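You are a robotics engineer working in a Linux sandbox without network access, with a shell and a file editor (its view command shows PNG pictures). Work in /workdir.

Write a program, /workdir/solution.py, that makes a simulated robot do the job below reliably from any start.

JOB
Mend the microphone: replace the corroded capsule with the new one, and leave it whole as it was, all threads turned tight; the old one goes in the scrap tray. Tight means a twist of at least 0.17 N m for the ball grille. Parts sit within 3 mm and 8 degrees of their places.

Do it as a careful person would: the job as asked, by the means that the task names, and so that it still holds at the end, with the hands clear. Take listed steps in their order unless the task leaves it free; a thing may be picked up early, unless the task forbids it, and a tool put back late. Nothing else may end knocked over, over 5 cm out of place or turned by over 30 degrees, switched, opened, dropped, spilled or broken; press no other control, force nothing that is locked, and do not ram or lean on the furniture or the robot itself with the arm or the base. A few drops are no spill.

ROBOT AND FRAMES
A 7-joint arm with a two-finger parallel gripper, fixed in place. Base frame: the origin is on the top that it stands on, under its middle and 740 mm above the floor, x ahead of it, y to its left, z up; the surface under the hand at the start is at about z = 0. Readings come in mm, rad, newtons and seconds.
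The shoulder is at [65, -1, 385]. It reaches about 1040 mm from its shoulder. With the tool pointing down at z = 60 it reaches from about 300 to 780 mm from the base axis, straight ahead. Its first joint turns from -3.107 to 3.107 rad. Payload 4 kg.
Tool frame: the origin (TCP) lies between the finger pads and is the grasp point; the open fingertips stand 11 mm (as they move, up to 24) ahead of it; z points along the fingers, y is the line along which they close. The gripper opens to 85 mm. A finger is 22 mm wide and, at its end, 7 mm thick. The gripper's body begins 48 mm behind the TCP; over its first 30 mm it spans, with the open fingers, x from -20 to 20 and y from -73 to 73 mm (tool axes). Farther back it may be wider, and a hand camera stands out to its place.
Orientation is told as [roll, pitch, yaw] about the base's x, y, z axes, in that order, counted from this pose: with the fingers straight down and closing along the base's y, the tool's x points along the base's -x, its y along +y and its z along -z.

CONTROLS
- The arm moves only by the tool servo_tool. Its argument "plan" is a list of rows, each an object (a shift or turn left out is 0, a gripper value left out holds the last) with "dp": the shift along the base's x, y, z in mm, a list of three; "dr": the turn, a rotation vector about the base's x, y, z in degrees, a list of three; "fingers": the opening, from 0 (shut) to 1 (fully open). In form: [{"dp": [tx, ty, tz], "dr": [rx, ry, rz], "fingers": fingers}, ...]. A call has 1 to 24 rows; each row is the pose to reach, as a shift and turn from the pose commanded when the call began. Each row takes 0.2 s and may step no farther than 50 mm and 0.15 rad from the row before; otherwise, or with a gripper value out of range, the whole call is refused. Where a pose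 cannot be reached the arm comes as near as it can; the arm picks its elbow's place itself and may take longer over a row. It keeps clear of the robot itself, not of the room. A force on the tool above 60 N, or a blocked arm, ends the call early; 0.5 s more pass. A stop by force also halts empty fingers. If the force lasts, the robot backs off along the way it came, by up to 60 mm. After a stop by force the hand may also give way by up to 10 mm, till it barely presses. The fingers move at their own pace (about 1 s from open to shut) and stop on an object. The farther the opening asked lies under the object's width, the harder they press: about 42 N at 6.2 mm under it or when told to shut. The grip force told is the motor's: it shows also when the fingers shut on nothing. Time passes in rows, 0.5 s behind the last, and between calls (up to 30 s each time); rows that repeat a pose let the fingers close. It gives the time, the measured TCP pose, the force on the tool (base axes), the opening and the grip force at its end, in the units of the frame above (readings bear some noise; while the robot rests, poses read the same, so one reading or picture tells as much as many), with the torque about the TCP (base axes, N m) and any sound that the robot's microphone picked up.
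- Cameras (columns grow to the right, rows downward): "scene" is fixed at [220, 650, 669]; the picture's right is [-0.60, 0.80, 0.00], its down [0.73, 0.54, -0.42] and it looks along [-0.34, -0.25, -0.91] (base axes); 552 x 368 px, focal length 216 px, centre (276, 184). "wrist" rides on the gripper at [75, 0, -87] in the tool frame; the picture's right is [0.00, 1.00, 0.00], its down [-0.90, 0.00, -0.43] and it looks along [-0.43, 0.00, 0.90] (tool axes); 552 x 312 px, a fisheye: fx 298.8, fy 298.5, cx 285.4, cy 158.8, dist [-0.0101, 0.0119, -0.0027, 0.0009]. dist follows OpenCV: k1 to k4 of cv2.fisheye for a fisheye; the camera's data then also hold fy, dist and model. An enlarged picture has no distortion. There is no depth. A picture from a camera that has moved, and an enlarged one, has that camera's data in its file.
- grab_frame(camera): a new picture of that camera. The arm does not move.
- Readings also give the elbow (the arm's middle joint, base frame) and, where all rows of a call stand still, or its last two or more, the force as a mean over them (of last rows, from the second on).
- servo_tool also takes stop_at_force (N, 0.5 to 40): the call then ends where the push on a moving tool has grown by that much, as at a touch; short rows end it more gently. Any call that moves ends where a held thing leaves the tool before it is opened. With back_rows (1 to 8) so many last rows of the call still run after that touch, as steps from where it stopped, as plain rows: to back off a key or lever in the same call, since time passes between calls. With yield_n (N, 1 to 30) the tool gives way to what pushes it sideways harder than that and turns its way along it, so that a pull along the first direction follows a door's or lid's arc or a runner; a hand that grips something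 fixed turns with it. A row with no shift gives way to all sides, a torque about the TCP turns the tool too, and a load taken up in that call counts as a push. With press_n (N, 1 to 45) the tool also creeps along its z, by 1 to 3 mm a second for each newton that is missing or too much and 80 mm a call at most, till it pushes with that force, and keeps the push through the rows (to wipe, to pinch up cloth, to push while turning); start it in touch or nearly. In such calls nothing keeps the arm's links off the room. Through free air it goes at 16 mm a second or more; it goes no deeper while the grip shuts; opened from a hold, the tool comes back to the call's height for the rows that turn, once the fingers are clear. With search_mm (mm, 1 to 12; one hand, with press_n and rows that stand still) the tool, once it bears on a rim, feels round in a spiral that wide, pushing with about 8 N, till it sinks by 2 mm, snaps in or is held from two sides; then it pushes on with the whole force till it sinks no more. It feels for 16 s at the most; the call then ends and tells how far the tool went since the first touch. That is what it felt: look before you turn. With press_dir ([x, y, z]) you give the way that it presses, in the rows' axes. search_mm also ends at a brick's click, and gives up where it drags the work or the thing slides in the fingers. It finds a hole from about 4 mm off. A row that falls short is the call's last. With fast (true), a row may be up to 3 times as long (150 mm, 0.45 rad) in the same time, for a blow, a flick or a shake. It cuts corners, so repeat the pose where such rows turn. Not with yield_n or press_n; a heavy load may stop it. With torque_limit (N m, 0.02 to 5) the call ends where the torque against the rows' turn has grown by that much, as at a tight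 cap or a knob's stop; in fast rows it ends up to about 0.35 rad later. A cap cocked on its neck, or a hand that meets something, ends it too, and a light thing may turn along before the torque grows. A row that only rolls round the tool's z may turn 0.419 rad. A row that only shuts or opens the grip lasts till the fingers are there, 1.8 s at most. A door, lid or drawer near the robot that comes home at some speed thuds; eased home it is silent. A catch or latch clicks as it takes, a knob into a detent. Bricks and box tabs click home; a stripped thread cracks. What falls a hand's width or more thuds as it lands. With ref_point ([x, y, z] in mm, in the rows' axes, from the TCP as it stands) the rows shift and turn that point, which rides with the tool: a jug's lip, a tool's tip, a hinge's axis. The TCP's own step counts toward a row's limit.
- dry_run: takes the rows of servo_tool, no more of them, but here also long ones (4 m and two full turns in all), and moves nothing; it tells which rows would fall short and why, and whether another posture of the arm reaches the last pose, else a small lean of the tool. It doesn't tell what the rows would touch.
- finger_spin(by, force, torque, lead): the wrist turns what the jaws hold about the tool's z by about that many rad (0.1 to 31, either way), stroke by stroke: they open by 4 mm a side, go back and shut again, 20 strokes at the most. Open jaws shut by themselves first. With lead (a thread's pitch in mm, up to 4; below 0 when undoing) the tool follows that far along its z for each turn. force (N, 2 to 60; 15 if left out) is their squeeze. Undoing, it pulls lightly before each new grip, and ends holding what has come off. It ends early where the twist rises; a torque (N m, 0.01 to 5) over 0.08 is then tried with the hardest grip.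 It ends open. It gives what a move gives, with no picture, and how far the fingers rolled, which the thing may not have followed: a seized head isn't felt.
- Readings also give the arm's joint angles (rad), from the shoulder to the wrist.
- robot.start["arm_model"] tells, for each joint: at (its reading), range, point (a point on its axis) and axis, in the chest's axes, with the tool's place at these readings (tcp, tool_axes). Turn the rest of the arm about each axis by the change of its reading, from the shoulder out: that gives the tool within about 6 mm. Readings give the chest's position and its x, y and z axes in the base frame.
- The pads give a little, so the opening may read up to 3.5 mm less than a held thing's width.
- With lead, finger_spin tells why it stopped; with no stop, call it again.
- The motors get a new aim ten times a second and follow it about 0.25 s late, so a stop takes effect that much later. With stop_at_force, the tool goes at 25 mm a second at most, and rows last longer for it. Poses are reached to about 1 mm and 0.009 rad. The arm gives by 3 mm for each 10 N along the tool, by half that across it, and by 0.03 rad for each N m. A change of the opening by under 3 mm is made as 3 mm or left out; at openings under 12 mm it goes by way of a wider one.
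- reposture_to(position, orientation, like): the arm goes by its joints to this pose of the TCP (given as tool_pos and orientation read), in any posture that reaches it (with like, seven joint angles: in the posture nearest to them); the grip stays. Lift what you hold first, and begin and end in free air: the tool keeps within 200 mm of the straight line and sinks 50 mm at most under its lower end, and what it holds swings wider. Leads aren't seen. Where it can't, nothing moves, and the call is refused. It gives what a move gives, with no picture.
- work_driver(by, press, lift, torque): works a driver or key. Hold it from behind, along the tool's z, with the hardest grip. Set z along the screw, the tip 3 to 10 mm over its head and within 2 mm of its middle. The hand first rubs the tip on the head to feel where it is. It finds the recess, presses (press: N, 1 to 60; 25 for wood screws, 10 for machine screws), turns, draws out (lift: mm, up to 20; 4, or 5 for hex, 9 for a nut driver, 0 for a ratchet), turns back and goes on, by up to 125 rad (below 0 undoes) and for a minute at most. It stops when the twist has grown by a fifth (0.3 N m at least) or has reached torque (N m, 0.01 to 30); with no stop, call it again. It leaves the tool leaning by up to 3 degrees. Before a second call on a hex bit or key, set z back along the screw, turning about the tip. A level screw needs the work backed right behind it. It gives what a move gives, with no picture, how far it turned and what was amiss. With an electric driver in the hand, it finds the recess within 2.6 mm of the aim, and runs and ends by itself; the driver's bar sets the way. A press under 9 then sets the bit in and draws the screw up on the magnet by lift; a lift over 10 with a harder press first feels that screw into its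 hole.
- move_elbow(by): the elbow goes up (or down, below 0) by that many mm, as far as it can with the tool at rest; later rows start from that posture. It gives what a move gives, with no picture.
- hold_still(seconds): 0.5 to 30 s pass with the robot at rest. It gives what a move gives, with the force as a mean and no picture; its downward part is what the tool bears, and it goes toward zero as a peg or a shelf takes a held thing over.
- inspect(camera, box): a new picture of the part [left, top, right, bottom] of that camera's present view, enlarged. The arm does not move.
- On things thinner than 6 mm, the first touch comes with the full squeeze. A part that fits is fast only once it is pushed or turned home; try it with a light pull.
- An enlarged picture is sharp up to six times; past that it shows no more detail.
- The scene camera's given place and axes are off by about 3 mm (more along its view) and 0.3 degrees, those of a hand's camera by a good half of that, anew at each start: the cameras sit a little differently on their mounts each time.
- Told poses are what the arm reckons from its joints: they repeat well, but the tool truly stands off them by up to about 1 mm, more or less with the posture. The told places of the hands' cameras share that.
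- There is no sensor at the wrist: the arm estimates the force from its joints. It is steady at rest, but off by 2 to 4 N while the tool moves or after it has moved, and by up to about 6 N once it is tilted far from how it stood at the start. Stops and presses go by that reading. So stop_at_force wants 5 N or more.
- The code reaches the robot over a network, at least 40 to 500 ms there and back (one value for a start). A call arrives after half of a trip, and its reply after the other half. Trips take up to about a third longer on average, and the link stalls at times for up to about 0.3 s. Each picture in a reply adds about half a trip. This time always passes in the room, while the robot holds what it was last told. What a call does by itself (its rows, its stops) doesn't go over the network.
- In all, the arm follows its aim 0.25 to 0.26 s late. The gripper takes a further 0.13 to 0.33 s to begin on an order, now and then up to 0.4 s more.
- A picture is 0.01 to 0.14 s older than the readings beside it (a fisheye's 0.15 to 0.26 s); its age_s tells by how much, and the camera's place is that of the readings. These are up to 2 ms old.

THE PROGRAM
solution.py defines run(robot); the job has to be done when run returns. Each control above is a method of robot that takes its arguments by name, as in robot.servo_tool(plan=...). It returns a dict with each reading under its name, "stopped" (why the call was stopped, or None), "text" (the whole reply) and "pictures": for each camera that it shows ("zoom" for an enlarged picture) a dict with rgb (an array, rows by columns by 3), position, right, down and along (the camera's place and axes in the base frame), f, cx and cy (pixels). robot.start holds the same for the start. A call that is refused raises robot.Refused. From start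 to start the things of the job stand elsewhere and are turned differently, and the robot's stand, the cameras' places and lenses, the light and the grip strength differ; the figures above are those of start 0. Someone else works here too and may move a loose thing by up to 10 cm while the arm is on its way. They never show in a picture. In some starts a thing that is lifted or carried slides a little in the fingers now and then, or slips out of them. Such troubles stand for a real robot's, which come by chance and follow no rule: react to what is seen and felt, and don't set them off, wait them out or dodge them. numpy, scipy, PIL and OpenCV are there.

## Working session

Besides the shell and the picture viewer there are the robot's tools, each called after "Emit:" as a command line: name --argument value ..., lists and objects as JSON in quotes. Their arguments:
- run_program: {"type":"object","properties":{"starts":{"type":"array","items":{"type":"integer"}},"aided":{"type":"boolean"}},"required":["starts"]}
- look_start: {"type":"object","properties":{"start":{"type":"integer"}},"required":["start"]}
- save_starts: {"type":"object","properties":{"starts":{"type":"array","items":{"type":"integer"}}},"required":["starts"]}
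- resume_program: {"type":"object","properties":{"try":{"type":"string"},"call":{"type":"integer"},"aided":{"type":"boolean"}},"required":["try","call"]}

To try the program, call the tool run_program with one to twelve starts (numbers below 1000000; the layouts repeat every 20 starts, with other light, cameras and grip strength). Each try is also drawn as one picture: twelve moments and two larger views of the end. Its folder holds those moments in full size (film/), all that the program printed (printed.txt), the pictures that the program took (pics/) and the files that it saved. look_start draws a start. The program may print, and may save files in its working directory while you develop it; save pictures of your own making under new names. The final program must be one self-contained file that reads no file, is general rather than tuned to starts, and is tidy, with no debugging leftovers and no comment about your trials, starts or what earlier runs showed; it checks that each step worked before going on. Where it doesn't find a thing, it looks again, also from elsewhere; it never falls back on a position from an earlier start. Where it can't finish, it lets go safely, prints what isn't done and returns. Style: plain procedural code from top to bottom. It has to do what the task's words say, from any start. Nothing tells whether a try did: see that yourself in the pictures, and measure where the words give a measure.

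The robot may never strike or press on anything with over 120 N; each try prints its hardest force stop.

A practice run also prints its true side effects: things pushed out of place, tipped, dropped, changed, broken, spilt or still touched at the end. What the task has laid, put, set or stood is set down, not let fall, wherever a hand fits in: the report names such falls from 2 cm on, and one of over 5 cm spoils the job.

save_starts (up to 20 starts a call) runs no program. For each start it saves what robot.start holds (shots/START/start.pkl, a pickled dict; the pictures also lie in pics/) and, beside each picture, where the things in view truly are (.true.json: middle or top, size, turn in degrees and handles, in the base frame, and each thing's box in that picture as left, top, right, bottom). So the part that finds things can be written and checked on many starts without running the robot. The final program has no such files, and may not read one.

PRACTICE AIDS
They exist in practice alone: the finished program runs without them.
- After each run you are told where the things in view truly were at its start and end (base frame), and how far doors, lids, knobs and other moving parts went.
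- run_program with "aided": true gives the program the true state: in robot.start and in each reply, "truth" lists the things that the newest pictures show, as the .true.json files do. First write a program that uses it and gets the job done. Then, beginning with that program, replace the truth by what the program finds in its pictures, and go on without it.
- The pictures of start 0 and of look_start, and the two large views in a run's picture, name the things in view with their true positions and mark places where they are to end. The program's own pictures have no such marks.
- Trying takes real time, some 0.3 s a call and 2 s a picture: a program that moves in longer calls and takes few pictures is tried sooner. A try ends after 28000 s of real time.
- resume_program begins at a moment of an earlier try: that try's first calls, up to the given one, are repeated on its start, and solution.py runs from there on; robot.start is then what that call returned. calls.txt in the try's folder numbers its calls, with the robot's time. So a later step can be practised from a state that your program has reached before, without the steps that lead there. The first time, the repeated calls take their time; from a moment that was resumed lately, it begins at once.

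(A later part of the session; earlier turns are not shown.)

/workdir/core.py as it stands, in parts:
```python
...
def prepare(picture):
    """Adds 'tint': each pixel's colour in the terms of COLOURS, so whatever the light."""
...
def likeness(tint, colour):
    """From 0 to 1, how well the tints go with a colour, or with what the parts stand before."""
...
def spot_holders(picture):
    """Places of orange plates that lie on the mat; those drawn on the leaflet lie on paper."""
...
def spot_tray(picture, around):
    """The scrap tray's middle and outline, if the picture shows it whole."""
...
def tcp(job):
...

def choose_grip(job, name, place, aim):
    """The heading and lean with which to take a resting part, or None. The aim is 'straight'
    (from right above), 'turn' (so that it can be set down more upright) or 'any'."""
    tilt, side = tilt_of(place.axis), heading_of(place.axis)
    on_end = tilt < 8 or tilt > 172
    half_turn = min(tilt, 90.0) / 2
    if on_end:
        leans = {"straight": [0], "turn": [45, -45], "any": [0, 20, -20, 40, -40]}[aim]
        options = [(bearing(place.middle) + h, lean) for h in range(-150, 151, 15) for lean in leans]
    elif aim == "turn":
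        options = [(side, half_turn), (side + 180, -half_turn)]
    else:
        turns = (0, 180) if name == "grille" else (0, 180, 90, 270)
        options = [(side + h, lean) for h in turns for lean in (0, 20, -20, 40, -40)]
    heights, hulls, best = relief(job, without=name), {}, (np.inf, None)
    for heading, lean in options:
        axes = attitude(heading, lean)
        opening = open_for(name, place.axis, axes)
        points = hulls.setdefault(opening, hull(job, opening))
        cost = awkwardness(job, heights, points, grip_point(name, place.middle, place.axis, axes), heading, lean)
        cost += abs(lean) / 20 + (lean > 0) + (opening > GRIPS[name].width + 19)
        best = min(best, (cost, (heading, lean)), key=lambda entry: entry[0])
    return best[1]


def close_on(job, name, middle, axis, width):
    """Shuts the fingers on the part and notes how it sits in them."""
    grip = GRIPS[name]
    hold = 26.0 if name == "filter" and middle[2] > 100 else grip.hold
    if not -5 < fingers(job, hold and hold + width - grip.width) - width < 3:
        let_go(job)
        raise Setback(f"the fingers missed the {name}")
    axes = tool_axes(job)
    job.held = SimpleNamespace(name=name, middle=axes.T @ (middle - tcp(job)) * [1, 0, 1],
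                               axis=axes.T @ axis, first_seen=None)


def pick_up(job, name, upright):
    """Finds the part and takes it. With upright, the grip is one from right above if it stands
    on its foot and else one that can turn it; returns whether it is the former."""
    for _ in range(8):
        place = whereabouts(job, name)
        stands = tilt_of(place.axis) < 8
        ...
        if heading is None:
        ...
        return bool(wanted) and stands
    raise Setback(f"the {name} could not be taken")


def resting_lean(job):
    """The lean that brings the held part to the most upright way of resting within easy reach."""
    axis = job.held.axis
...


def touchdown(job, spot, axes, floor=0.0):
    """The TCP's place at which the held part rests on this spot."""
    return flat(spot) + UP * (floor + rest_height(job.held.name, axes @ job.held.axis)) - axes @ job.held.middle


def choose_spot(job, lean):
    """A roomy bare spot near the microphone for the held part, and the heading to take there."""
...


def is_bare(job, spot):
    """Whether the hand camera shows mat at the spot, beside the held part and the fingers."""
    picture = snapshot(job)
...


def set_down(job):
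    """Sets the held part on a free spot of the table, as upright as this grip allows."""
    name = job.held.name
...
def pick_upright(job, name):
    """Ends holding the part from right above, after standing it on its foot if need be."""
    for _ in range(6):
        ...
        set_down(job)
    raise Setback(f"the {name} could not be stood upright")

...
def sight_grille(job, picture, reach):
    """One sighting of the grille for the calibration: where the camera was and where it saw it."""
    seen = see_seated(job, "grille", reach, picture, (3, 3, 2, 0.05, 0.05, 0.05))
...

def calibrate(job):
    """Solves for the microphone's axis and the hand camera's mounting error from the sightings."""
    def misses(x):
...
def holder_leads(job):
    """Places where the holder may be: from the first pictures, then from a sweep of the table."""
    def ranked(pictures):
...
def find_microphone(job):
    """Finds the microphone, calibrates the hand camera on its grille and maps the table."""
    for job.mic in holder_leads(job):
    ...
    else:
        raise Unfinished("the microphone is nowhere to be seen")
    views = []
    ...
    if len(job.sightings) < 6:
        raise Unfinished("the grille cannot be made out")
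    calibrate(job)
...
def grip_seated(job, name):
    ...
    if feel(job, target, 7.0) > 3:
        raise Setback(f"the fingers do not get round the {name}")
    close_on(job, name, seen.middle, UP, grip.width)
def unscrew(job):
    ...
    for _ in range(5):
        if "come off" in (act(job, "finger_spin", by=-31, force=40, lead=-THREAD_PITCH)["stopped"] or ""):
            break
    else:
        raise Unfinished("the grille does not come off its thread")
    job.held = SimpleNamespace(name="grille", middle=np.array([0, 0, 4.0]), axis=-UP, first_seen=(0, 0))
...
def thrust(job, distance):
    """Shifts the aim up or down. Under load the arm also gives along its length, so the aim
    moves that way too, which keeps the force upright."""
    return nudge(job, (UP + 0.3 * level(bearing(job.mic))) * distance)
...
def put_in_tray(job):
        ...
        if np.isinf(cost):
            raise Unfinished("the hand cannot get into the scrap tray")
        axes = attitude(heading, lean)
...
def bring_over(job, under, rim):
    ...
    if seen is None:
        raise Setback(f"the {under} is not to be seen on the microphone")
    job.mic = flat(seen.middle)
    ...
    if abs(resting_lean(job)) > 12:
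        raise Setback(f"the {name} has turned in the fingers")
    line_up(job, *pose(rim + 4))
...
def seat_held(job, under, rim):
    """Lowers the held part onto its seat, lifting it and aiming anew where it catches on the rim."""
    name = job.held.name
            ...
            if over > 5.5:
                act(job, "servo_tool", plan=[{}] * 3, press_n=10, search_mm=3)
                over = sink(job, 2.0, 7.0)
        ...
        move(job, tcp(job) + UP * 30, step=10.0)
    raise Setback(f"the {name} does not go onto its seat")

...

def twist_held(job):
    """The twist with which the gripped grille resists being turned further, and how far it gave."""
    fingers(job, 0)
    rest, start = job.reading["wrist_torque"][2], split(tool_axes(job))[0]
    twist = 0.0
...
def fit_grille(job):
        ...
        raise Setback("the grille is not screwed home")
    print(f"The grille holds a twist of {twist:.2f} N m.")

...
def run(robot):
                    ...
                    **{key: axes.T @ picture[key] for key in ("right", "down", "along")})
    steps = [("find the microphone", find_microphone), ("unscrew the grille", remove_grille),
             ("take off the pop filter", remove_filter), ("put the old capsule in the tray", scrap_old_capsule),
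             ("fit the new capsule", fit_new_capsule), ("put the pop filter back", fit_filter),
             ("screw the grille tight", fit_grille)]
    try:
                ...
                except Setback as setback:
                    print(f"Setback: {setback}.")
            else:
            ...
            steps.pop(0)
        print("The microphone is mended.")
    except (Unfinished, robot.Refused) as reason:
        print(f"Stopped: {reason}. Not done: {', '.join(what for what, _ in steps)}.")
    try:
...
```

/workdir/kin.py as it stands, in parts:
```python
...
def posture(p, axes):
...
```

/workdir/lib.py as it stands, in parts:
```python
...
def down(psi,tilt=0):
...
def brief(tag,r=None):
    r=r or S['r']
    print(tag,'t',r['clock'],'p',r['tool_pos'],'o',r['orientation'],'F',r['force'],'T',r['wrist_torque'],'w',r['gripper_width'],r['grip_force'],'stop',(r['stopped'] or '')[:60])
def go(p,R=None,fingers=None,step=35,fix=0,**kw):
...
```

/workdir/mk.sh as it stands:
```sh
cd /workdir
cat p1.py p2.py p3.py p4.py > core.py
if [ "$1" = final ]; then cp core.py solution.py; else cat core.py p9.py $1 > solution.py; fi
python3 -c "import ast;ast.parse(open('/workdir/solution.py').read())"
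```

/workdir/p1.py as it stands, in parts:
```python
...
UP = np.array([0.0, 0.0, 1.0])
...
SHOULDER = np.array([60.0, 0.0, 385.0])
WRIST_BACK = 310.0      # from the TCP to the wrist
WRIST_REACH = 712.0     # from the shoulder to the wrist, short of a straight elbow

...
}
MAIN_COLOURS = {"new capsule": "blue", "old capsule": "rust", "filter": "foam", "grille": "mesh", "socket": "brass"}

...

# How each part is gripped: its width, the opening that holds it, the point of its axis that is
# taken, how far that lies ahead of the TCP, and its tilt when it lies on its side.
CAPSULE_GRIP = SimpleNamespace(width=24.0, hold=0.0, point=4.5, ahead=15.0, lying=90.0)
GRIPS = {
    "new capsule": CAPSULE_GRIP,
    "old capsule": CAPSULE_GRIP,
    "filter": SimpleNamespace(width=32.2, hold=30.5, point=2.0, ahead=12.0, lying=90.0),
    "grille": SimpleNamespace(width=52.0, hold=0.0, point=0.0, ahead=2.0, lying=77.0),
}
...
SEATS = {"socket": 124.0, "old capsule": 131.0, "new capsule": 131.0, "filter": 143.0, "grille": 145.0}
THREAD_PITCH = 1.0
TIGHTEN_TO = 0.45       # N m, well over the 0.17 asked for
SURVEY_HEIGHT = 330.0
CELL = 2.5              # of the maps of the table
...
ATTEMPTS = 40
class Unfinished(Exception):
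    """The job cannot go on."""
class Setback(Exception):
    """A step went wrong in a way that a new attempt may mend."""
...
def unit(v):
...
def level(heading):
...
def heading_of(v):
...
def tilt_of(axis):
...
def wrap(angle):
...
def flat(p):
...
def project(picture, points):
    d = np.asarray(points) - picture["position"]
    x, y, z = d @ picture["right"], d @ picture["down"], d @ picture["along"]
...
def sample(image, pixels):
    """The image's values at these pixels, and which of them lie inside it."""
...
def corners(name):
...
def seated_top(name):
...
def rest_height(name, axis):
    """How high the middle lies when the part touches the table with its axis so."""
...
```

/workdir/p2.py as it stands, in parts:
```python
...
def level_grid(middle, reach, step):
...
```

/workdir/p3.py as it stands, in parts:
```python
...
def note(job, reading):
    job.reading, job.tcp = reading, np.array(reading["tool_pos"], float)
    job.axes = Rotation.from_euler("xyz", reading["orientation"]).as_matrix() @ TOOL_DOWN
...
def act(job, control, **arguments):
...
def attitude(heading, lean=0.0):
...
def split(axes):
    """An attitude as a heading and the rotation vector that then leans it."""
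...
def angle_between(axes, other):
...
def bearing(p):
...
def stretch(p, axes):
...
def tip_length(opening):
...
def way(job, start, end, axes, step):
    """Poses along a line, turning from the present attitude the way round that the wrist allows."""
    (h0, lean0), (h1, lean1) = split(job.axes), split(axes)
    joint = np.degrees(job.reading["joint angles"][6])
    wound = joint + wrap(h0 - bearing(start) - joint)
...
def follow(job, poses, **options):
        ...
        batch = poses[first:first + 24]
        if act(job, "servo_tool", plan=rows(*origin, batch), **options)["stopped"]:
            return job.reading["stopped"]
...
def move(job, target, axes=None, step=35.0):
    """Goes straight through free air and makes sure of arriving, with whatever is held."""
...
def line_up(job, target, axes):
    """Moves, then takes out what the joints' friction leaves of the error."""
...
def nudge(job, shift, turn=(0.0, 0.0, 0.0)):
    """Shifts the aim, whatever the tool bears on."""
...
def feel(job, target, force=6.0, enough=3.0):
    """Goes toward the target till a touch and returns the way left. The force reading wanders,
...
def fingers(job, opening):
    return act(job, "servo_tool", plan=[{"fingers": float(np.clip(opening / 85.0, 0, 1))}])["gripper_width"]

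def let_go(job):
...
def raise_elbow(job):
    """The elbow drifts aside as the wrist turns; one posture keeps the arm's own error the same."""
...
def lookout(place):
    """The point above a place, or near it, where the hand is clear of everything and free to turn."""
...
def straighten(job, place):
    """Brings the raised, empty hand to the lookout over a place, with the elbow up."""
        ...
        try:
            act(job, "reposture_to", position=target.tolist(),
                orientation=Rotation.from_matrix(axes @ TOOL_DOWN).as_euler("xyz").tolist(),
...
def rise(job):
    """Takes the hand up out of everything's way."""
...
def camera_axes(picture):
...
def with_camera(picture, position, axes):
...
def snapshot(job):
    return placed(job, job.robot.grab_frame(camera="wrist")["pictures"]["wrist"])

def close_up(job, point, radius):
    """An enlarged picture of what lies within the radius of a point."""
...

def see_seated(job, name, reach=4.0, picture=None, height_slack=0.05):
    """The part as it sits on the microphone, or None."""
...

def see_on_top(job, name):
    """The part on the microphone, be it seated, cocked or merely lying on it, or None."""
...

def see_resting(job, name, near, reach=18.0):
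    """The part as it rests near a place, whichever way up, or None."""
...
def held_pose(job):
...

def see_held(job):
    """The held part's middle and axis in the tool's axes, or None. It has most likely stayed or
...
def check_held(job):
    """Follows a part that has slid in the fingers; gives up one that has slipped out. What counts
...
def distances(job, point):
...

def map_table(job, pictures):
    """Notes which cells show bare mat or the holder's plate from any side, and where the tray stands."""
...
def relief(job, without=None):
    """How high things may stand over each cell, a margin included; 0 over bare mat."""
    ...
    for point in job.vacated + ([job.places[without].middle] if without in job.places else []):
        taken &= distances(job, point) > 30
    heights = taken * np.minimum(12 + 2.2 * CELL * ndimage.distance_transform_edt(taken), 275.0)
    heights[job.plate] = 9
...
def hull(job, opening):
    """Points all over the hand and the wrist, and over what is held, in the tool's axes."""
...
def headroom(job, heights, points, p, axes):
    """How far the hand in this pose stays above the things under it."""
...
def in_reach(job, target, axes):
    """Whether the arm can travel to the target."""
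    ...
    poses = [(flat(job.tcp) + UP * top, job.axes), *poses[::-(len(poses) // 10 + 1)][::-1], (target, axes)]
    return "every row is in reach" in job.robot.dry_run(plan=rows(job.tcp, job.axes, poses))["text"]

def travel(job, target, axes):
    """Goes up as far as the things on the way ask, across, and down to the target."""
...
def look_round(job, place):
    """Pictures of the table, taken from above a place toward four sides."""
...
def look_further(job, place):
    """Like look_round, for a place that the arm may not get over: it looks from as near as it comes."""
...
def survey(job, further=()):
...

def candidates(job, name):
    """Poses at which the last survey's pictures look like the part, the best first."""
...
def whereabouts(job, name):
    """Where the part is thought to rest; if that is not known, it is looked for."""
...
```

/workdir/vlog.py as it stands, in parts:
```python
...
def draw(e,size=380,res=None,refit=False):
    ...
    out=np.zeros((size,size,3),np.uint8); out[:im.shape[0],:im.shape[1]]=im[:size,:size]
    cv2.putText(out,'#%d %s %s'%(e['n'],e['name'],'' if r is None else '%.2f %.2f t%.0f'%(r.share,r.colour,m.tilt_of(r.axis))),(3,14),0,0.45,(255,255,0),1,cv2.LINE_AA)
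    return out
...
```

```bash
cd /workdir && python3 - <<'E'
s=open('p3.py').read()
s=s.replace("        taken &= distances(job, point) > 30\n","        taken &= (distances(job, point) > 30) | (from_mic < 48)\n")
open('p3.py','w').write(s)
E
cat > p4.py <<'E'


# ---------------------------------------------------------------- picking up and setting down

def grip_point(name, place, axes, margin):
    """The TCP's place for gripping the part, with the fingertips this far over what it rests on."""
    grip = GRIPS[name]
    point = place.middle + place.axis * grip.point * (abs(place.axis @ axes[:, 1]) < 0.7)
    lowest = place.middle[2] - rest_height(name, place.axis) + margin
    ahead = tip_length(grip.width) + (lowest + 11 * abs(axes[2, 0]) - point[2]) / -axes[2, 2]
    return point - axes[:, 2] * max(grip.ahead, ahead)


def width_across(name, axis, axes):
    return np.ptp(corners(name)[:, 1]) if abs(axis @ axes[:, 1]) > 0.7 else GRIPS[name].width


def weigh(job, heights, points, p, heading, lean):
    """The option of holding the hand so, with a cost: infinite where it would touch or not reach."""
    axes, wound = attitude(heading, lean), abs(wrap(heading - bearing(p)))
    option, extent = SimpleNamespace(p=p, heading=heading, lean=lean, axes=axes, cost=np.inf), stretch(p, axes)
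    if wound <= (150 if abs(lean) < 10 else 100) and 370 < extent < WRIST_REACH:
        room = headroom(job, heights, points, p, axes)
        failures = sum(np.linalg.norm(flat(p - q)) < 30 and angle_between(axes, a) < 25 for q, a in job.shunned)
        if room >= 0:
            option.cost = max(0, 30 - room) / 10 + wound / 100 + max(0, abs(extent - 570) - 90) / 40 + 2 * failures
    return option


def cheapest(job, options):
    """The best of the options that the arm can get to, or None."""
    tried = []
    for option in sorted((o for o in options if np.isfinite(o.cost)), key=lambda o: o.cost):
        if len(tried) < 12 and all(np.linalg.norm(option.p - t.p) > 45 or angle_between(option.axes, t.axes) > 20
                                   for t in tried):
            if in_reach(job, option.p, option.axes):
                return option
            tried.append(option)
    return None


def choose_grip(job, name, place, aim):
    """The way to take a resting part, or None. The aim is 'straight' (from right above), 'turn'
    (so that it can be set down more upright) or 'any'."""
    tilt, side = tilt_of(place.axis), heading_of(place.axis)
    leans = {"straight": [0], "turn": [45, -45], "any": [0, 20, -20, 40, -40]}[aim]
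    if tilt < 8 or tilt > 172:
        attitudes = [(bearing(place.middle) + turn, lean) for turn in range(-150, 151, 15) for lean in leans]
    elif aim == "turn":
        attitudes = [(side, min(tilt, 90.0) / 2), (side + 180, -min(tilt, 90.0) / 2)]
    else:
        end_on = name != "grille" and abs(tilt - 90) < 8
        attitudes = [(side + turn, lean) for turn in range(0, 360, 90 if end_on else 180) for lean in leans]
    heights, options = relief(job, without=name), []
    for heading, lean in attitudes:
        axes = attitude(heading, lean)
        width = width_across(name, place.axis, axes)
        for spare, margin in ((18, 2.5), (11, 2.5), (18, 9.5), (11, 9.5))[:4 if aim == "any" else 1]:
            option = weigh(job, heights, hull(job, width + spare), grip_point(name, place, axes, margin), heading, lean)
            option.cost += abs(lean) / 20 + (lean > 0) + (width != GRIPS[name].width) + (18 - spare + margin) / 3
            option.opening, option.margin = width + spare, margin
            options.append(option)
    return cheapest(job, options)


def close_on(job, name, place):
    """Shuts the fingers on the part and notes how it sits in them. The foam filter is only
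    pinched, unless a capsule fills it."""
    grip, width = GRIPS[name], width_across(name, place.axis, job.axes)
    squeeze = grip.squeeze if name not in job.stack else max(grip.squeeze, 6.0)
    if not -5 < fingers(job, width - squeeze) - width < 3:
        let_go(job)
        job.lost = name
        raise Setback(f"the fingers missed the {name}")
    axis = job.axes.T @ place.axis
    job.held = SimpleNamespace(name=name, middle=job.axes.T @ (place.middle - job.tcp) * [1, 0, 1], bias=None,
                               axis=unit(axis * ([0, 1, 0] if abs(axis[1]) > 0.7 else [1, 0, 1])))


def pick_up(job, name, upright):
    """Finds the part and takes it. With upright, the grip is one from right above if it stands
    on its foot and else one that can turn it; returns whether it is the former."""
    for _ in range(8):
        place = whereabouts(job, name)
        stands = tilt_of(place.axis) < 8
        wanted = choose_grip(job, name, place, "straight" if stands else "turn") if upright else None
        grip = wanted or choose_grip(job, name, place, "any")
        seen = None
        if grip:
            fingers(job, grip.opening)
            travel(job, grip.p + UP * (20 + grip.opening / 2), grip.axes)
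            seen = see_resting(job, name, place.middle)
        if seen is None:
            job.shunned += [(grip.p, grip.axes)] if grip else []
            job.false_leads.append(job.places.pop(name).middle)
            continue
        job.places[name] = seen
        if np.linalg.norm(seen.middle - place.middle) > 6 or seen.axis @ place.axis < np.cos(np.radians(7)):
            continue
        turn = wrap(heading_of(seen.axis) - heading_of(place.axis)) if 30 < tilt_of(seen.axis) < 150 else 0.0
        axes = attitude(grip.heading + turn, grip.lean)
        target = grip_point(name, seen, axes, grip.margin)
        line_up(job, target + UP * (10 + grip.opening / 2), axes)
        if feel(job, target, 7.0) > 3:
            job.shunned.append((target, axes))
            move(job, job.tcp + UP * 40)
            continue
        close_on(job, name, seen)
        job.vacated.append(job.places.pop(name).middle)
        job.false_leads = []
        check_held(job)
        move(job, job.tcp + UP * 25, step=10.0)
        return bool(wanted) and stands
    raise Setback(f"the {name} could not be taken")


def resting_lean(job):
    """The lean that brings the held part to the most upright way of resting within easy reach."""
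    axis = job.held.axis
    if abs(axis[1]) > 0.7:
        return 0.0
    in_hand, lying = np.degrees(np.arctan2(axis[0], -axis[2])), GRIPS[job.held.name].lying
    leans = [wrap(tilt - in_hand) for tilt in (0.0, lying, -lying, 180.0)]
    return next((lean for lean in leans if abs(lean) < 53), min(leans, key=abs))


def touchdown(job, spot, axes):
    """The TCP's place at which the held part rests on this spot."""
    return spot + UP * rest_height(job.held.name, axes @ job.held.axis) - axes @ job.held.middle


def choose_spot(job):
    """The way to set the held part on a roomy bare spot near the microphone."""
    heights, lean = relief(job), resting_lean(job)
    room = ndimage.distance_transform_edt(heights == 0) * CELL
    spots, room = job.cells[::6, ::6].reshape(-1, 3), room[::6, ::6].ravel()
    reach = np.linalg.norm(spots - flat(SHOULDER), axis=1)
    costs = (np.linalg.norm(spots - job.mic, axis=1) + 0.3 * np.linalg.norm(spots - flat(job.tcp), axis=1)
             + 4 * np.maximum(0, 85 - room) + 2 * np.maximum(0, abs(reach - 560) - 60)) / 25
    costs[(room < 45) | (reach < 400) | (reach > 690)] = np.inf
    points, options = hull(job, job.reading["gripper_width"] + 18), []
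    for index in np.argsort(costs)[:min(150, np.isfinite(costs).sum())]:
        spot = spots[index]
        for heading in bearing(spot) + np.arange(-135, 136, 15):
            option = weigh(job, heights, points, touchdown(job, spot, attitude(heading, lean)), heading, lean)
            axis = option.axes @ job.held.axis
            if np.isfinite(option.cost) and 30 < tilt_of(axis) < 150:
                option.cost += min(weigh(job, heights, points, spot + UP * 30, heading_of(axis) + turn, half).cost
                                   for turn, half in ((0, 45), (180, -45)))
            option.cost, option.spot = option.cost + costs[index], spot
            options.append(option)
    best = cheapest(job, options)
    if best is None:
        raise Unfinished(f"there is no room on the table for the {job.held.name}")
    return best


def is_bare(job, spot):
    """Whether the hand camera shows mat at the spot, beside the held part and the fingers."""
    picture = snapshot(job)
    points = level_grid(spot, 36.0, 4.0)
    rays = unit(points - picture["position"]) @ job.axes
    tint, inside = sample(picture["tint"], project(picture, points))
    shown = inside & (rays[:, 0] / rays[:, 2] > -0.42)
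    return np.sum(shown & (likeness(tint, "mat") < 0.2)) < 12


def put_down(job, spot, axes):
    """Lowers the held part onto the spot and lets go there, unless something is in the way."""
    name = job.held.name
    move(job, touchdown(job, spot, axes) + UP * 10, axes)
    if feel(job, touchdown(job, spot, axes) - UP * (1.0 if name == "filter" else 3.0), 5.0, 6.0) > 10:
        job.shunned.append((job.tcp, axes))
        move(job, job.tcp + UP * 40)
        return False
    middle, axis = held_pose(job)
    axis = UP if tilt_of(axis) < 15 else axis
    job.places[name] = SimpleNamespace(middle=flat(middle) + UP * (spot[2] + rest_height(name, axis)), axis=axis)
    let_go(job)
    move(job, job.tcp + UP * 45, step=15.0)
    return True


def set_down(job):
    """Sets the held part on a free spot of the table, as upright as this grip allows."""
    for _ in range(4):
        option = choose_spot(job)
        travel(job, option.p + UP * 70, option.axes)
        if is_bare(job, option.spot):
            move(job, option.p + UP * 18, option.axes, 20.0)
            check_held(job)
            if put_down(job, option.spot, attitude(option.heading, resting_lean(job))):
                return
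        job.shunned.append((option.p, option.axes))
        survey(job)
    raise Setback(f"the {job.held.name} could not be set down")


def pick_upright(job, name):
    """Ends holding the part from right above, after standing it on its foot if need be."""
    for _ in range(6):
        if pick_up(job, name, upright=True):
            return
        set_down(job)
    raise Setback(f"the {name} could not be stood upright")


# ---------------------------------------------------------------- the scrap tray

def over_tray(job, point):
    return bool(job.tray) and cv2.pointPolygonTest(job.tray.box, tuple(map(float, point[:2])), True) > 8


def go_over_tray(job):
    """Finds the tray and takes the hand over it, leaning where the tray is far; returns that attitude."""
    for further in (None, (), (), [job.mic + 240 * level(bearing(job.mic) + turn) for turn in (90, 270, 0)], ()):
        if job.tray is None and further is not None:
            survey(job, further)
        if job.tray is None:
            continue
        middle, heights = job.tray.middle, relief(job, without="old capsule")
        points = hull(job, GRIPS["old capsule"].width + 16)
        options = []
        for heading in bearing(middle) + np.arange(-135, 136, 15):
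            for lean in (0, -15, -30, -45, 15, 30):
                axes = attitude(heading, lean)
                p = touchdown(job, middle + UP * 5, axes) if job.held else middle + UP * 45
                options.append(weigh(job, heights, points, p, heading, lean))
                options[-1].cost += abs(lean) / 20
        option = cheapest(job, options)
        if option is None:
            raise Setback("the hand cannot get into the scrap tray")
        travel(job, option.p - option.axes[:, 2] * 150, option.axes)
        job.tray = spot_tray(snapshot(job), middle)
        if job.tray and np.linalg.norm(job.tray.middle - middle) < 12:
            return option.axes
        job.tray = None
    raise Setback("the scrap tray is nowhere to be seen")


def put_in_tray(job):
    """Sets the held part down in the scrap tray and draws back far enough to see it there."""
    axes = go_over_tray(job)
    floor = job.tray.middle + UP * 4
    move(job, touchdown(job, floor, axes) + UP * 32, axes, 25.0)
    check_held(job)
    if not put_down(job, floor, axes):
        raise Setback("something is in the way in the scrap tray")
    move(job, job.tcp - axes[:, 2] * 70)


def is_in_tray(job):
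    """Whether the hand camera shows the old capsule within the tray's walls."""
    seen = see_resting(job, "old capsule", job.tray.middle + UP * 16, 45.0)
    if seen:
        job.places["old capsule"] = seen
    return bool(seen) and over_tray(job, seen.middle)


# ---------------------------------------------------------------- finding the microphone

def sight_grille(job, picture, reach):
    """One sighting of the grille for the calibration: where the camera was and where it saw it."""
    seen = see_seated(job, "grille", reach, picture, height_slack=2.0)
    if seen:
        job.sightings.append((picture["position"], job.axes, seen.middle - picture["position"]))
    return seen


def calibrate(job):
    """Solves for the microphone's axis and the hand camera's mounting error from the sightings."""
    def misses(x):
        grille, turn = np.array([x[0], x[1], SEATS["grille"]]), Rotation.from_rotvec(x[5:])
        terms = [x[2:5] / 1.8, x[5:] / np.radians(0.2)]
        for eye, axes, sight in job.sightings:
            sight = axes @ turn.apply(axes.T @ sight)
            miss = eye + axes @ x[2:5] + sight - grille
            terms += [np.cross(miss, unit(sight)) / (0.0015 * np.linalg.norm(sight)),
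                      [miss @ unit(sight) / (1e-4 * sight @ sight)]]
        return np.concatenate(terms)

    x = least_squares(misses, np.concatenate([job.mic[:2], np.zeros(6)]), loss="soft_l1", f_scale=2.0,
                      x_scale=[1] * 5 + [0.005] * 3).x
    job.mic, job.camera_error = flat(x), x[2:]


def holder_leads(job):
    """Places where the holder may be: from the first pictures, then from a sweep of the table."""
    def ranked(pictures):
        found = [lead for picture in pictures for lead in spot_holders(prepare(dict(picture)))]
        return [middle for _, middle in sorted(found, key=lambda lead: -lead[0])[:3]]

    first = bearing(job.tcp)
    yield from ranked(job.robot.start["pictures"].values())
    for turn in (0, 35, -35, -70, 70):
        yield from ranked(look_further(job, SHOULDER + 560 * level(first + turn)))


def find_microphone(job):
    """Finds the microphone, calibrates the hand camera on its grille and maps the table."""
    if job.stack:
        return
    for job.mic in holder_leads(job):
        job.sightings = []
        straighten(job, job.mic)
        side = 1 if job.reading["joint angles"][6] > 0 else -1
        move(job, lookout(job.mic), attitude(bearing(job.mic) + side * 135))
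        seen = sight_grille(job, close_up(job, job.mic + UP * SEATS["grille"], 85), 50.0)
        if seen:
            job.mic = flat(seen.middle)
            break
    else:
        raise Unfinished("the microphone is nowhere to be seen")
    pictures = []
    for picture in look_round(job, job.mic):
        sight_grille(job, picture, 6.0)
        pictures.append(picture)
    for turn, back in ((-135, 0), (-45, 55), (45, 0), (135, 55)):
        heading = bearing(job.mic) + side * turn
        move(job, job.mic + UP * 205 - level(heading) * back, attitude(heading))
        sight_grille(job, close_up(job, job.mic + UP * SEATS["grille"], 38), 6.0)
    if len(job.sightings) < 6:
        raise Setback("the grille cannot be made out")
    calibrate(job)
    map_table(job, pictures)
    job.stack = ["socket", "old capsule", "filter", "grille"]
    for place in candidates(job, "new capsule")[:1]:
        job.places["new capsule"] = place


# ---------------------------------------------------------------- work at the microphone

def work_attitude(job, lean=0.0):
    return attitude(bearing(job.mic), lean)


def hover(job, name):
    """Holds the open hand over the part's seat."""
    fingers(job, GRIPS[name].width + 22)
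    travel(job, job.mic + UP * (SEATS[name] + 65), work_attitude(job))
    raise_elbow(job)


def sits(job, name, seen, play):
    """Whether the part was seen upright on the microphone's axis, at most this far over its seat."""
    return (bool(seen) and tilt_of(seen.axis) < 6.5 and -2.5 < seen.middle[2] - SEATS[name] < play
            and np.linalg.norm(flat(seen.middle) - job.mic) < 3.5)


def is_home(job, name):
    hover(job, name)
    return sits(job, name, see_on_top(job, name), 1.8)


def check_top(job, name):
    """Looks for the part on the microphone; notes it as seated, or as a loose part if it is askew."""
    seen = see_on_top(job, name)
    if sits(job, name, seen, 2.5 if name == "filter" else 5.5):
        job.stack.append(name)
    elif seen:
        job.places[name] = seen
    return bool(seen)


def grip_seated(job, name):
    """Takes hold of the uppermost part on the microphone."""
    hover(job, name)
    seen = see_on_top(job, name)
    if seen is None:
        raise Setback(f"the {name} is not to be seen on the microphone")
    if name != "filter" and sits(job, name, seen, 1.2):
        job.mic = flat(seen.middle)
    target = job.mic + UP * (seen.middle[2] + GRIPS[name].point + GRIPS[name].ahead)
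    line_up(job, target + UP * 30, work_attitude(job))
    if feel(job, target, 7.0) > 3:
        raise Setback(f"the fingers do not get round the {name}")
    close_on(job, name, seen)


def unscrew(job):
    """Turns the gripped grille till it has come off its thread."""
    held, job.held = job.held, None
    for _ in range(5):
        if "come off" in (act(job, "finger_spin", by=-31, force=40, lead=-THREAD_PITCH)["stopped"] or ""):
            job.held = SimpleNamespace(name=held.name, middle=UP * 4, axis=-UP, bias=np.zeros(3))
            return
    raise Unfinished("the grille does not come off its thread")


def thrust(job, distance, give=0.3):
    """Shifts the aim up or down. Under load the arm also gives along its length, so the aim
    moves that way too, which keeps the force upright."""
    return nudge(job, (UP + give * level(bearing(job.mic))) * distance)


def pull_capsule(job):
    """Pulls the gripped capsule out of its snap fit."""
    start, rest, pulled = job.tcp[2], job.reading["force"][2], 0.0
    job.heard = ""
    while "pop" not in job.heard and (job.tcp[2] < start + 3 or rest - job.reading["force"][2] > 8):
        pulled += 2.5
        if thrust(job, 2.5, 0.15)["stopped"] or pulled > 35:
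            thrust(job, -pulled, 0.15)
            let_go(job)
            raise Setback("the capsule does not come out")
    line_up(job, job.mic + UP * (start + 9), work_attitude(job))


def take_off(job):
    """Takes the uppermost part off the microphone and ends holding it."""
    name = job.stack[-1]
    grip_seated(job, name)
    if name == "grille":
        unscrew(job)
    elif name != "filter":
        pull_capsule(job)
    job.stack.pop()
    foot = held_pose(job)[0][2] + corners(name)[0, 1]
    move(job, job.tcp + UP * (seated_top(job.stack[-1]) + 12 - foot), step=8.0)
    check_held(job)


def bring_over(job):
    """Brings the held part's foot onto the microphone's axis, just over the part that it goes on.
    That part is sighted first, from the same posture."""
    name, under = job.held.name, job.stack[-1]

    def pose(gap):
        axes = work_attitude(job, resting_lean(job))
        return job.mic + UP * (seated_top(under) + gap - corners(name)[0, 1]) - axes @ job.held.middle, axes

    travel(job, *pose(80 if name == "grille" else 55))
    raise_elbow(job)
    check_held(job)
    seen = see_seated(job, under)
    if seen is None:
        raise Setback(f"the {under} is not to be seen on the microphone")
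    if under != "filter":
        job.mic = flat(seen.middle)
    move(job, *pose(12), step=20.0)
    check_held(job)
    if abs(resting_lean(job)) > 12:
        raise Setback(f"the {name} has turned in the fingers")
    line_up(job, *pose(4))


def sink(job):
    """Lowers the held part till a touch and returns how far over its seat it then is."""
    seat, foam = SEATS[job.held.name], job.held.name == "filter"
    depth = 0.0 if foam else 2.0
    feel(job, job.tcp + UP * (seat - depth - held_pose(job)[0][2]), 5.0 if foam else 7.0, depth + 4.5)
    check_held(job)
    return held_pose(job)[0][2] - seat


def seat_held(job):
    """Lowers the held part onto its seat, lifting it and aiming anew where it catches on the rim."""
    name = job.held.name
    near = 10.0 if name == "filter" else 5.5
    for _ in range(3):
        bring_over(job)
        over = sink(job)
        if over > near:
            if name != "filter":
                act(job, "servo_tool", plan=[{}] * 3, press_n=10, search_mm=3)
            over = sink(job)
        if over < near:
            return
        move(job, job.tcp + UP * 35, step=10.0)
    raise Setback(f"the {name} does not go onto its seat")


def put_on(job, name):
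    """Leaves the part upright on its seat, not yet pressed or turned home."""
    if name in job.stack:
        return
    pick_upright(job, name)
    job.heard = ""
    seat_held(job)
    let_go(job)
    job.lost = name
    hover(job, name)
    if check_top(job, name):
        job.lost = None
    if name not in job.stack:
        raise Setback(f"the {name} does not sit right")


def press_capsule(job):
    """Pushes the capsule home with the shut fingertips; returns whether it snapped in."""
    top = seated_top("new capsule") + tip_length(0)
    travel(job, job.mic + UP * (top + 14), work_attitude(job))
    fingers(job, 0)
    for _ in range(2):
        if "snap" in job.heard:
            break
        line_up(job, job.mic + UP * (top + 8), work_attitude(job))
        feel(job, job.mic + UP * (top - 3), 6.0, 6.0)
        rest, pushed = job.reading["force"][2], 0.0
        while "snap" not in job.heard and job.reading["force"][2] - rest < 48 and pushed < 45:
            pushed += 2.5
            if thrust(job, -2.5)["stopped"]:
                break
        thrust(job, pushed)
        move(job, job.mic + UP * (top + 14), step=10.0)
    return "snap" in job.heard


def twist_held(job):
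    """Grips the grille hard and returns the twist with which it resists being turned further."""
    fingers(job, 0)
    rest, twist = job.reading["wrist_torque"][2], 0.0
    for _ in range(20):
        twist = nudge(job, (0, 0, 0), (0, 0, -0.5))["wrist_torque"][2] - rest
        if twist > TIGHTEN_TO:
            break
    fingers(job, GRIPS["grille"].width + 22)
    return twist


def screw_on(job):
    """Turns the gripped grille down its thread, gently at first in case it is crossed, and
    tightens it; returns the twist measured at the end."""
    job.held = None
    if act(job, "finger_spin", by=11, force=20, torque=0.08, lead=THREAD_PITCH)["stopped"]:
        return 0.0
    for _ in range(5):
        if act(job, "finger_spin", by=31, force=20, torque=TIGHTEN_TO, lead=THREAD_PITCH)["stopped"]:
            twist = twist_held(job)
            if twist > TIGHTEN_TO:
                return twist
    return 0.0


# ---------------------------------------------------------------- the job's steps
# Each step returns at once if its work is done, so after a setback they are all gone through again.

def open_microphone(job):
    for name in ("grille", "filter"):
        if name in job.places and job.places[name].middle[2] > SEATS["socket"] and not job.snapped:
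            pick_up(job, name, upright=False)
            set_down(job)
        elif "old capsule" in job.stack and job.stack[-1] == name:
            take_off(job)
            set_down(job)


def scrap_old_capsule(job):
    if job.scrapped:
        return
    if "old capsule" in job.stack:
        take_off(job)
    elif not over_tray(job, whereabouts(job, "old capsule").middle):
        pick_up(job, "old capsule", upright=False)
    if job.held:
        put_in_tray(job)
    else:
        go_over_tray(job)
    job.scrapped = is_in_tray(job)
    if not job.scrapped:
        job.lost = "old capsule"
        raise Setback("the old capsule is not to be seen in the tray")


def fit_new_capsule(job):
    if job.snapped:
        return
    put_on(job, "new capsule")
    job.snapped = press_capsule(job) and is_home(job, "new capsule")
    if not job.snapped:
        take_off(job)
        raise Setback("the new capsule did not snap in")


def fit_filter(job):
    put_on(job, "filter")


def fit_grille(job):
    put_on(job, "grille")
    grip_seated(job, "grille")
    twist = screw_on(job)
    if twist < TIGHTEN_TO or not is_home(job, "grille"):
        take_off(job)
        raise Setback("the grille did not screw home")
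    print(f"The grille holds a twist of {twist:.2f} N m.")


def withdraw(job):
    """Sets down what is still held, lets go of anything else and takes the hand up."""
    if job.held:
        move(job, job.tcp + UP * 30, step=10.0)
        set_down(job)
    elif job.reading["grip_force"] > 5:
        let_go(job)
    try:
        rise(job)
    except Setback:
        if job.tcp[2] < 200:
            raise
    if job.tcp[2] < SURVEY_HEIGHT - 40 or abs(job.reading["joint angles"][2]) > 1.2:
        straighten(job, job.tcp)


def take_stock(job):
    """Looks again at the microphone and the table, and for a part that has gone astray."""
    if not job.stack:
        return
    job.places.pop(job.lost, None)
    travel(job, job.mic + UP * 250, work_attitude(job))
    if job.lost and job.lost not in job.stack and check_top(job, job.lost):
        job.lost = None
    elif job.stack[-1] != "socket" and not see_on_top(job, job.stack[-1]) and see_seated(job, job.stack[-2]):
        job.lost = job.stack.pop()
    survey(job)
    if job.lost and job.lost not in job.stack:
        for place in candidates(job, job.lost)[:1]:
            job.places[job.lost] = place
    job.lost = None


STEPS = [("find the microphone", find_microphone),
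         ("take off the grille and the pop filter", open_microphone),
         ("put the old capsule in the scrap tray", scrap_old_capsule),
         ("fit the new capsule", fit_new_capsule),
         ("put the pop filter back", fit_filter),
         ("screw the grille tight", fit_grille)]


def begin(robot):
    """What the program knows as it goes. The stack lists the parts on the microphone from the bottom up."""
    job = SimpleNamespace(robot=robot, heard="", camera_error=np.zeros(6), stack=[], held=None, lost=None,
                          places={}, tray=None, false_leads=[], shunned=[], scrapped=False, snapped=False)
    note(job, robot.start)
    picture = robot.start["pictures"]["wrist"]
    job.lens = with_camera(picture, job.axes.T @ (picture["position"] - job.tcp), job.axes.T @ camera_axes(picture))
    return job


def run(robot):
    job, done = begin(robot), 0
    for attempt in range(ATTEMPTS):
        try:
            if attempt:
                withdraw(job)
                take_stock(job)
            for done, (_, step) in enumerate(STEPS):
                step(job)
            done = len(STEPS)
            break
        except (Setback, robot.Refused) as setback:
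            print(f"Setback: {setback}.")
        except Unfinished as reason:
            print(f"Stopped: {reason}.")
            break
    for _ in range(3):
        try:
            withdraw(job)
            break
        except (Setback, Unfinished, robot.Refused) as reason:
            print(f"The hand did not withdraw: {reason}.")
    left = [what for what, _ in STEPS[done:]]
    print(f"Not done: {'; '.join(left)}." if left else "The microphone is mended.")
E
python3 - <<'E'
s=open('/workdir/p1.py').read()
s=s.replace("""# How each part is gripped: its width, the opening that holds it, the point of its axis that is
# taken,""","""# How each part is gripped: its width, how far under that the fingers are sent, the point of its
# axis that is taken,""").replace("""# axis that is taken, how far that lies ahead of the TCP, and its tilt when it lies on its side.""","""# axis that is taken, how far that lies ahead of the TCP, and its tilt when it lies on its side.""")
s=s.replace("width=24.0, hold=0.0","width=24.0, squeeze=85.0").replace("width=32.2, hold=30.5","width=32.2, squeeze=1.7").replace("width=52.0, hold=0.0","width=52.0, squeeze=85.0")
open('/workdir/p1.py','w').write(s)
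E
cat > p9.py <<'E'


# ---------------------------------------------------------------- development wrapper
import pickle as _pk, time as _tm
np.set_printoptions(precision=1,suppress=True,linewidth=200)
_D=dict(truth={},log=[],job=None,pic=None)
_N={'grille':'ball grille','filter':'pop filter','old capsule':'corroded capsule','new capsule':'new capsule'}
class _Rob:
    def __init__(s,r): s.r=r; s.start=r.start; s.Refused=r.Refused; s.n=0
    def __getattr__(s,k):
        def f(**kw):
            s.n+=1
            try: r=getattr(s.r,k)(**kw)
            except s.r.Refused as e: print('   REFUSED',k,e); raise
            if k in('inspect','grab_frame'): _D['truth']={t['name']:t for t in r.get('truth',[]) if 'centre' in t}
            st=r.get('stopped')
            if k=='dry_run':
                if 'every row is in reach' not in r['text']: print('   #%d dry'%s.n,r['text'][:200].replace('\n',' '))
            elif (st and 'as much as was asked' not in st) or r.get('heard') or k in('finger_spin','reposture_to') or 'search_mm' in kw:
                print('   #%d t%.0f'%(s.n,r['clock']),k,(st or '')[:90],'|',r.get('heard',''),r.get('fingers rolled',''),r['tool_pos'],r['force'],r['gripper_width'])
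            return r
        return f
def _w(name,post=None,pre=False):
    f=globals()[name]
    def g(*a,**k):
        job=_D['job']=a[0] if isinstance(a[0],SimpleNamespace) else _D['job']
        if pre: print('#%d t%.0f %s'%(job.robot.n,job.reading['clock'],name),[x for x in a[1:] if isinstance(x,str)],'q',np.array(job.reading['joint angles']))
        r=f(*a,**k)
        if post: post(r,*a,**k)
        return r
    globals()[name]=g
def _p(picture): return {k:v for k,v in picture.items() if k!='tint'}
def _see(kind):
    def post(r,job,name,*a,**k):
        t=_D['truth'].get(_N.get(name))
        _D['log'].append(dict(name=name,kind=kind,pic=_p(_D['pic']),res=r,truth=t,n=job.robot.n,tcp=job.tcp,axes=job.axes,args=[x for x in a if not isinstance(x,dict)],mic=job.mic,stack=list(job.stack)))
        if job.stack: print('   %s#%d'%(kind,job.robot.n),name,None if r is None else '%s tilt %.1f sh %.2f'%(r.middle,tilt_of(r.axis),r.share),'| true',t and (t['centre'],t['tilt']))
    return post
_w('placed',lambda r,job,p:_D.update(pic=r))
_w('see_seated',_see('seated')); _w('see_on_top',_see('top')); _w('see_resting',_see('rest'))
def _sh(r,job):
    t=_D['truth'].get(_N[job.held.name]); h=job.held
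    res=r and SimpleNamespace(middle=job.tcp+job.axes@r[0],axis=job.axes@r[1],share=0)
    _D['log'].append(dict(name=h.name,kind='held',pic=_p(_D['pic']),res=res,truth=t,n=job.robot.n,tcp=job.tcp,axes=job.axes,belief=(h.middle,h.axis),w=job.reading['gripper_width']))
    print('   held#%d'%job.robot.n,h.name,'w',job.reading['gripper_width'],r and ('seen-belief',r[0]-h.middle,'turn %.1f'%np.degrees(np.cross(h.axis,r[1])[1])),t and ('true-belief',job.axes.T@(np.array(t['centre'])-job.tcp)-h.middle,'tilt',round(tilt_of(job.axes@h.axis)),t['tilt']))
_w('see_held',_sh)
for _n in 'take_off withdraw take_stock survey pick_up set_down put_in_tray bring_over press_capsule screw_on'.split(): _w(_n,pre=True)
_w('calibrate',lambda r,job:print('   calib',job.mic,job.camera_error[:3],np.degrees(job.camera_error[3:]),len(job.sightings)))
_w('candidates',lambda r,job,n:print('   cand',n,[(c.middle.round().tolist(),round(heading_of(c.axis)),round(tilt_of(c.axis))) for c in r[:3]]))
_w('choose_grip',lambda r,job,n,p,aim:print('   grip',n,aim,r and (round(r.heading),round(r.lean),r.opening,r.margin,round(r.cost,1)),'bearing',round(bearing(p.middle))))
_w('choose_spot',lambda r,job:print('   spot',r.spot.round(),round(r.heading),round(r.lean),round(r.cost,1)))
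_w('sink',lambda r,job,*a,**k:print('   sink over %.1f'%r,job.tcp,job.reading['force']))
_w('twist_held',lambda r,job:print('   twist %.2f'%r))
_w('is_bare',lambda r,job,s:r or print('   not bare',s))
def _mp(r,job,pics):
    _D['log'].append(dict(name='map',kind='map',pics=[_p(p) for p in pics],mic=job.mic,truth=_D['truth'],n=job.robot.n,places=dict(job.places),stack=list(job.stack))); print('   tray',job.tray and job.tray.middle)
_w('map_table',_mp)
_run=run
def run(robot):
    try: _run(_Rob(robot))
    finally: _pk.dump(_D['log'],open('log.pkl','wb')); print('cpu',round(_tm.process_time()))
E
sed -i "s/'%.2f %.2f t%.0f'%(r.share,r.colour,m.tilt_of(r.axis))/'%.2f t%.0f'%(r.share,m.tilt_of(r.axis))/" vlog.py
sh mk.sh && python3 -m pyflakes core.py; awk 'length>120' core.py
```

```text
python3.13: No module named pyflakes
```

Emit:
run_program --starts '[9,0]' --aided true

```text
start 9: the program ran to its end; ended at 306 s after 441 calls; force stops 0; side effects: none; picture: runs/024_start9/film.png
truly, at the start (base frame, mm): new capsule middle [191.0, 660.0, 12.0], turned -7.0 degrees; ball grille middle [100.0, 570.0, 145.0], turned -90.0 degrees; scrap tray top [125.0, 826.0, 4.0], turned -122.0 degrees
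truly, at the end (base frame, mm): new capsule middle [191.0, 660.0, 12.0], turned -7.0 degrees; ball grille middle [100.0, 570.0, 145.0], turned -90.0 degrees; scrap tray top [125.0, 826.0, 4.0], turned -122.0 degrees
othing moved
   REFUSED reposture_to it found no way there; nothing moved
Setback: the arm did not get there.
#382 t266 withdraw [] q [ 2.5  0.9  1.5  1.5 -0.9  1.5  3.1]
   REFUSED reposture_to it found no way there; nothing moved
   REFUSED reposture_to it found no way there; nothing moved
#386 t268 take_stock [] q [ 2.5  0.9  1.5  1.5 -0.9  1.5  3.1]
   REFUSED reposture_to it found no way there; nothing moved
   REFUSED reposture_to it found no way there; nothing moved
Setback: the arm did not get there.
#393 t274 withdraw [] q [ 2.5  0.9  1.5  1.5 -0.9  1.5  3.1]
   REFUSED reposture_to it found no way there; nothing moved
   REFUSED reposture_to it found no way there; nothing moved
#397 t276 take_stock [] q [ 2.5  0.9  1.5  1.5 -0.9  1.5  3.1]
   REFUSED reposture_to it found no way there; nothing moved
   REFUSED reposture_to it found no way there; nothing moved
Setback: the arm did not get there.
#404 t281 withdraw [] q [ 2.5  0.9  1.5  1.5 -0.9  1.5  3.1]
   REFUSED reposture_to it found no way there; nothing moved
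   REFUSED reposture_to it found no way there; nothing moved
#408 t283 take_stock [] q [ 2.5  0.9  1.5  1.5 -0.9  1.5  3.1]
   REFUSED reposture_to it found no way there; nothing moved
   REFUSED reposture_to it found no way there; nothing moved
Setback: the arm did not get there.
#415 t288 withdraw [] q [ 2.5  0.9  1.5  1.5 -0.9  1.5  3.1]
   REFUSED reposture_to it found no way there; nothing moved
   REFUSED reposture_to it found no way there; nothing moved
#419 t291 take_stock [] q [ 2.5  0.9  1.5  1.5 -0.9  1.5  3.1]
   REFUSED reposture_to it found no way there; nothing moved
   REFUSED reposture_to it found no way there; nothing moved
Setback: the arm did not get there.
#426 t296 withdraw [] q [ 2.5  0.9  1.5  1.5 -0.9  1.5  3.1]
   REFUSED reposture_to it found no way there; nothing moved
   REFUSED reposture_to it found no way there; nothing moved
#430 t298 take_stock [] q [ 2.5  0.9  1.5  1.5 -0.9  1.5  3.1]
   REFUSED reposture_to it found no way there; nothing moved
   REFUSED reposture_to it found no way there; nothing moved
Setback: the arm did not get there.
#437 t303 withdraw [] q [ 2.5  0.9  1.5  1.5 -0.9  1.5  3.1]
   REFUSED reposture_to it found no way there; nothing moved
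   REFUSED reposture_to it found no way there; nothing moved
Not done: find the microphone; take off the grille and the pop filter; put the old capsule in the scrap tray; fit the new capsule; put the pop filter back; screw the grille tight.
cpu 23

start 0: the program ran to its end; ended at 707 s after 356 calls; force stops 0; side effects: none; picture: runs/024_start0/film.png
truly, at the start (base frame, mm): new capsule middle [223.0, 393.0, 12.0], turned -44.0 degrees; ball grille middle [100.0, 570.0, 145.0], turned -90.0 degrees; scrap tray top [191.0, 823.0, 4.0], turned -87.0 degrees
truly, at the end (base frame, mm): ball grille middle [100.0, 570.0, 145.0], turned 102.0 degrees; corroded capsule middle [181.0, 792.0, 16.0], turned -10.0 degrees; scrap tray top [191.0, 823.0, 4.0], turned -86.0 degrees; scrap tray middle [191.0, 823.0, 11.0], turned -86.0 degrees; leaflet middle [427.0, 701.0, 133.0], turned -94.0 degrees
t488 pick_up ['grille'] q [ 1.2  0.8 -0.7  1.1  0.5  1.4  2.1]
   grip grille turn None bearing 90
   grip grille any (90, 20, 70.0, 2.5, np.float64(3.2)) bearing 90
   rest#281 grille [ 58.4 352.   27. ] tilt 0.0 sh 0.88 | true ([58.0, 353.0, 27.0], 0)
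   grip grille straight None bearing 90
   grip grille any (90, 20, 70.0, 2.5, np.float64(3.3)) bearing 90
   rest#287 grille [ 58.  352.2  27. ] tilt 0.0 sh 0.91 | true ([58.0, 353.0, 27.0], 0)
   held#294 grille w 51.1 ('seen-belief', array([ 1.5, -0.7, -0.7]), 'turn -0.0') ('true-belief', array([ 1.8, -1.4, -0.3]), 'tilt', 0, 0)
#295 t536 set_down [] q [ 1.5  0.9 -0.1  1.8  0.1  0.8 -0.1]
   spot [-25. 504.   0.] 100 20 8.0
   held#301 grille w 50.8 ('seen-belief', array([ 1.6, -0.7, -0.7]), 'turn 0.0') ('true-belief', array([ 1.8, -1.4, -0.4]), 'tilt', 0, 0)
#305 t548 pick_up ['grille'] q [ 1.7  1.1 -0.2  1.1  0.2  1.2 -0.1]
   grip grille straight (99, 0, 70.0, 2.5, np.float64(0.8)) bearing 99
   rest#311 grille [-24.5 505.2  27. ] tilt 0.0 sh 0.87 | true ([-25.0, 506.0, 27.0], 0)
   held#318 grille w 50.8 ('seen-belief', array([ 1.6, -0.5,  0.1]), 'turn 0.0') ('true-belief', array([ 2.7, -0.2,  0.4]), 'tilt', 0, 0)
#319 t565 bring_over [] q [ 1.6  1.  -0.2  1.6  0.3  0.6 -0.3]
   held#322 grille w 50.8 ('seen-belief', array([ 1.8, -0.6, -0.1]), 'turn 0.0') ('true-belief', array([ 1.9, -0.7,  0.5]), 'tilt', 0, 0)
   seated#323 filter [100.1 569.5 143. ] tilt 0.0 sh 1.00 | true ([100.0, 571.0, 143.0], 0)
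   held#325 grille w 50.8 ('seen-belief', array([ 1.8, -0.6, -0. ]), 'turn 0.0') ('true-belief', array([ 2.5, -0.5,  0.5]), 'tilt', 0, 0)
   held#331 grille w 50.0 ('seen-belief', array([ 1.3, -0.6,  0.3]), 'turn 0.0') ('true-belief', array([ 1.9, -0.5,  0.6]), 'tilt', 0, 0)
   sink over 3.6 [100.4 567.6 150.4] [0.0, -0.1, 2.0]
   top#336 grille [100.1 569.3 148.4] tilt 0.4 sh 0.96 | true ([100.0, 570.0, 148.0], 0)
   top#339 grille [100.1 569.2 148.8] tilt 0.4 sh 0.96 | true ([100.0, 570.0, 148.0], 0)
#342 t592 screw_on [] q [ 1.4  0.9 -0.2  1.3  0.2  0.9 -0.2]
   #343 t645 finger_spin  |  10.996 [100.5, 569.7, 149.3] [-0.1, -0.2, -0.3] 73.8
   #344 t690 finger_spin the twist at the wrist rose to the torque asked for |  7.173 [100.2, 569.5, 149.2] [-0.7, -0.6, -0.6] 73.8
   twist 0.57
   top#354 grille [100.  569.2 145.4] tilt 0.3 sh 0.98 | true ([100.0, 570.0, 145.0], 0)
The grille holds a twist of 0.57 N m.
#354 t704 withdraw [] q [ 1.4  0.8 -0.3  1.3  0.2  1.  -0.2]
The microphone is mended.
cpu 71
```

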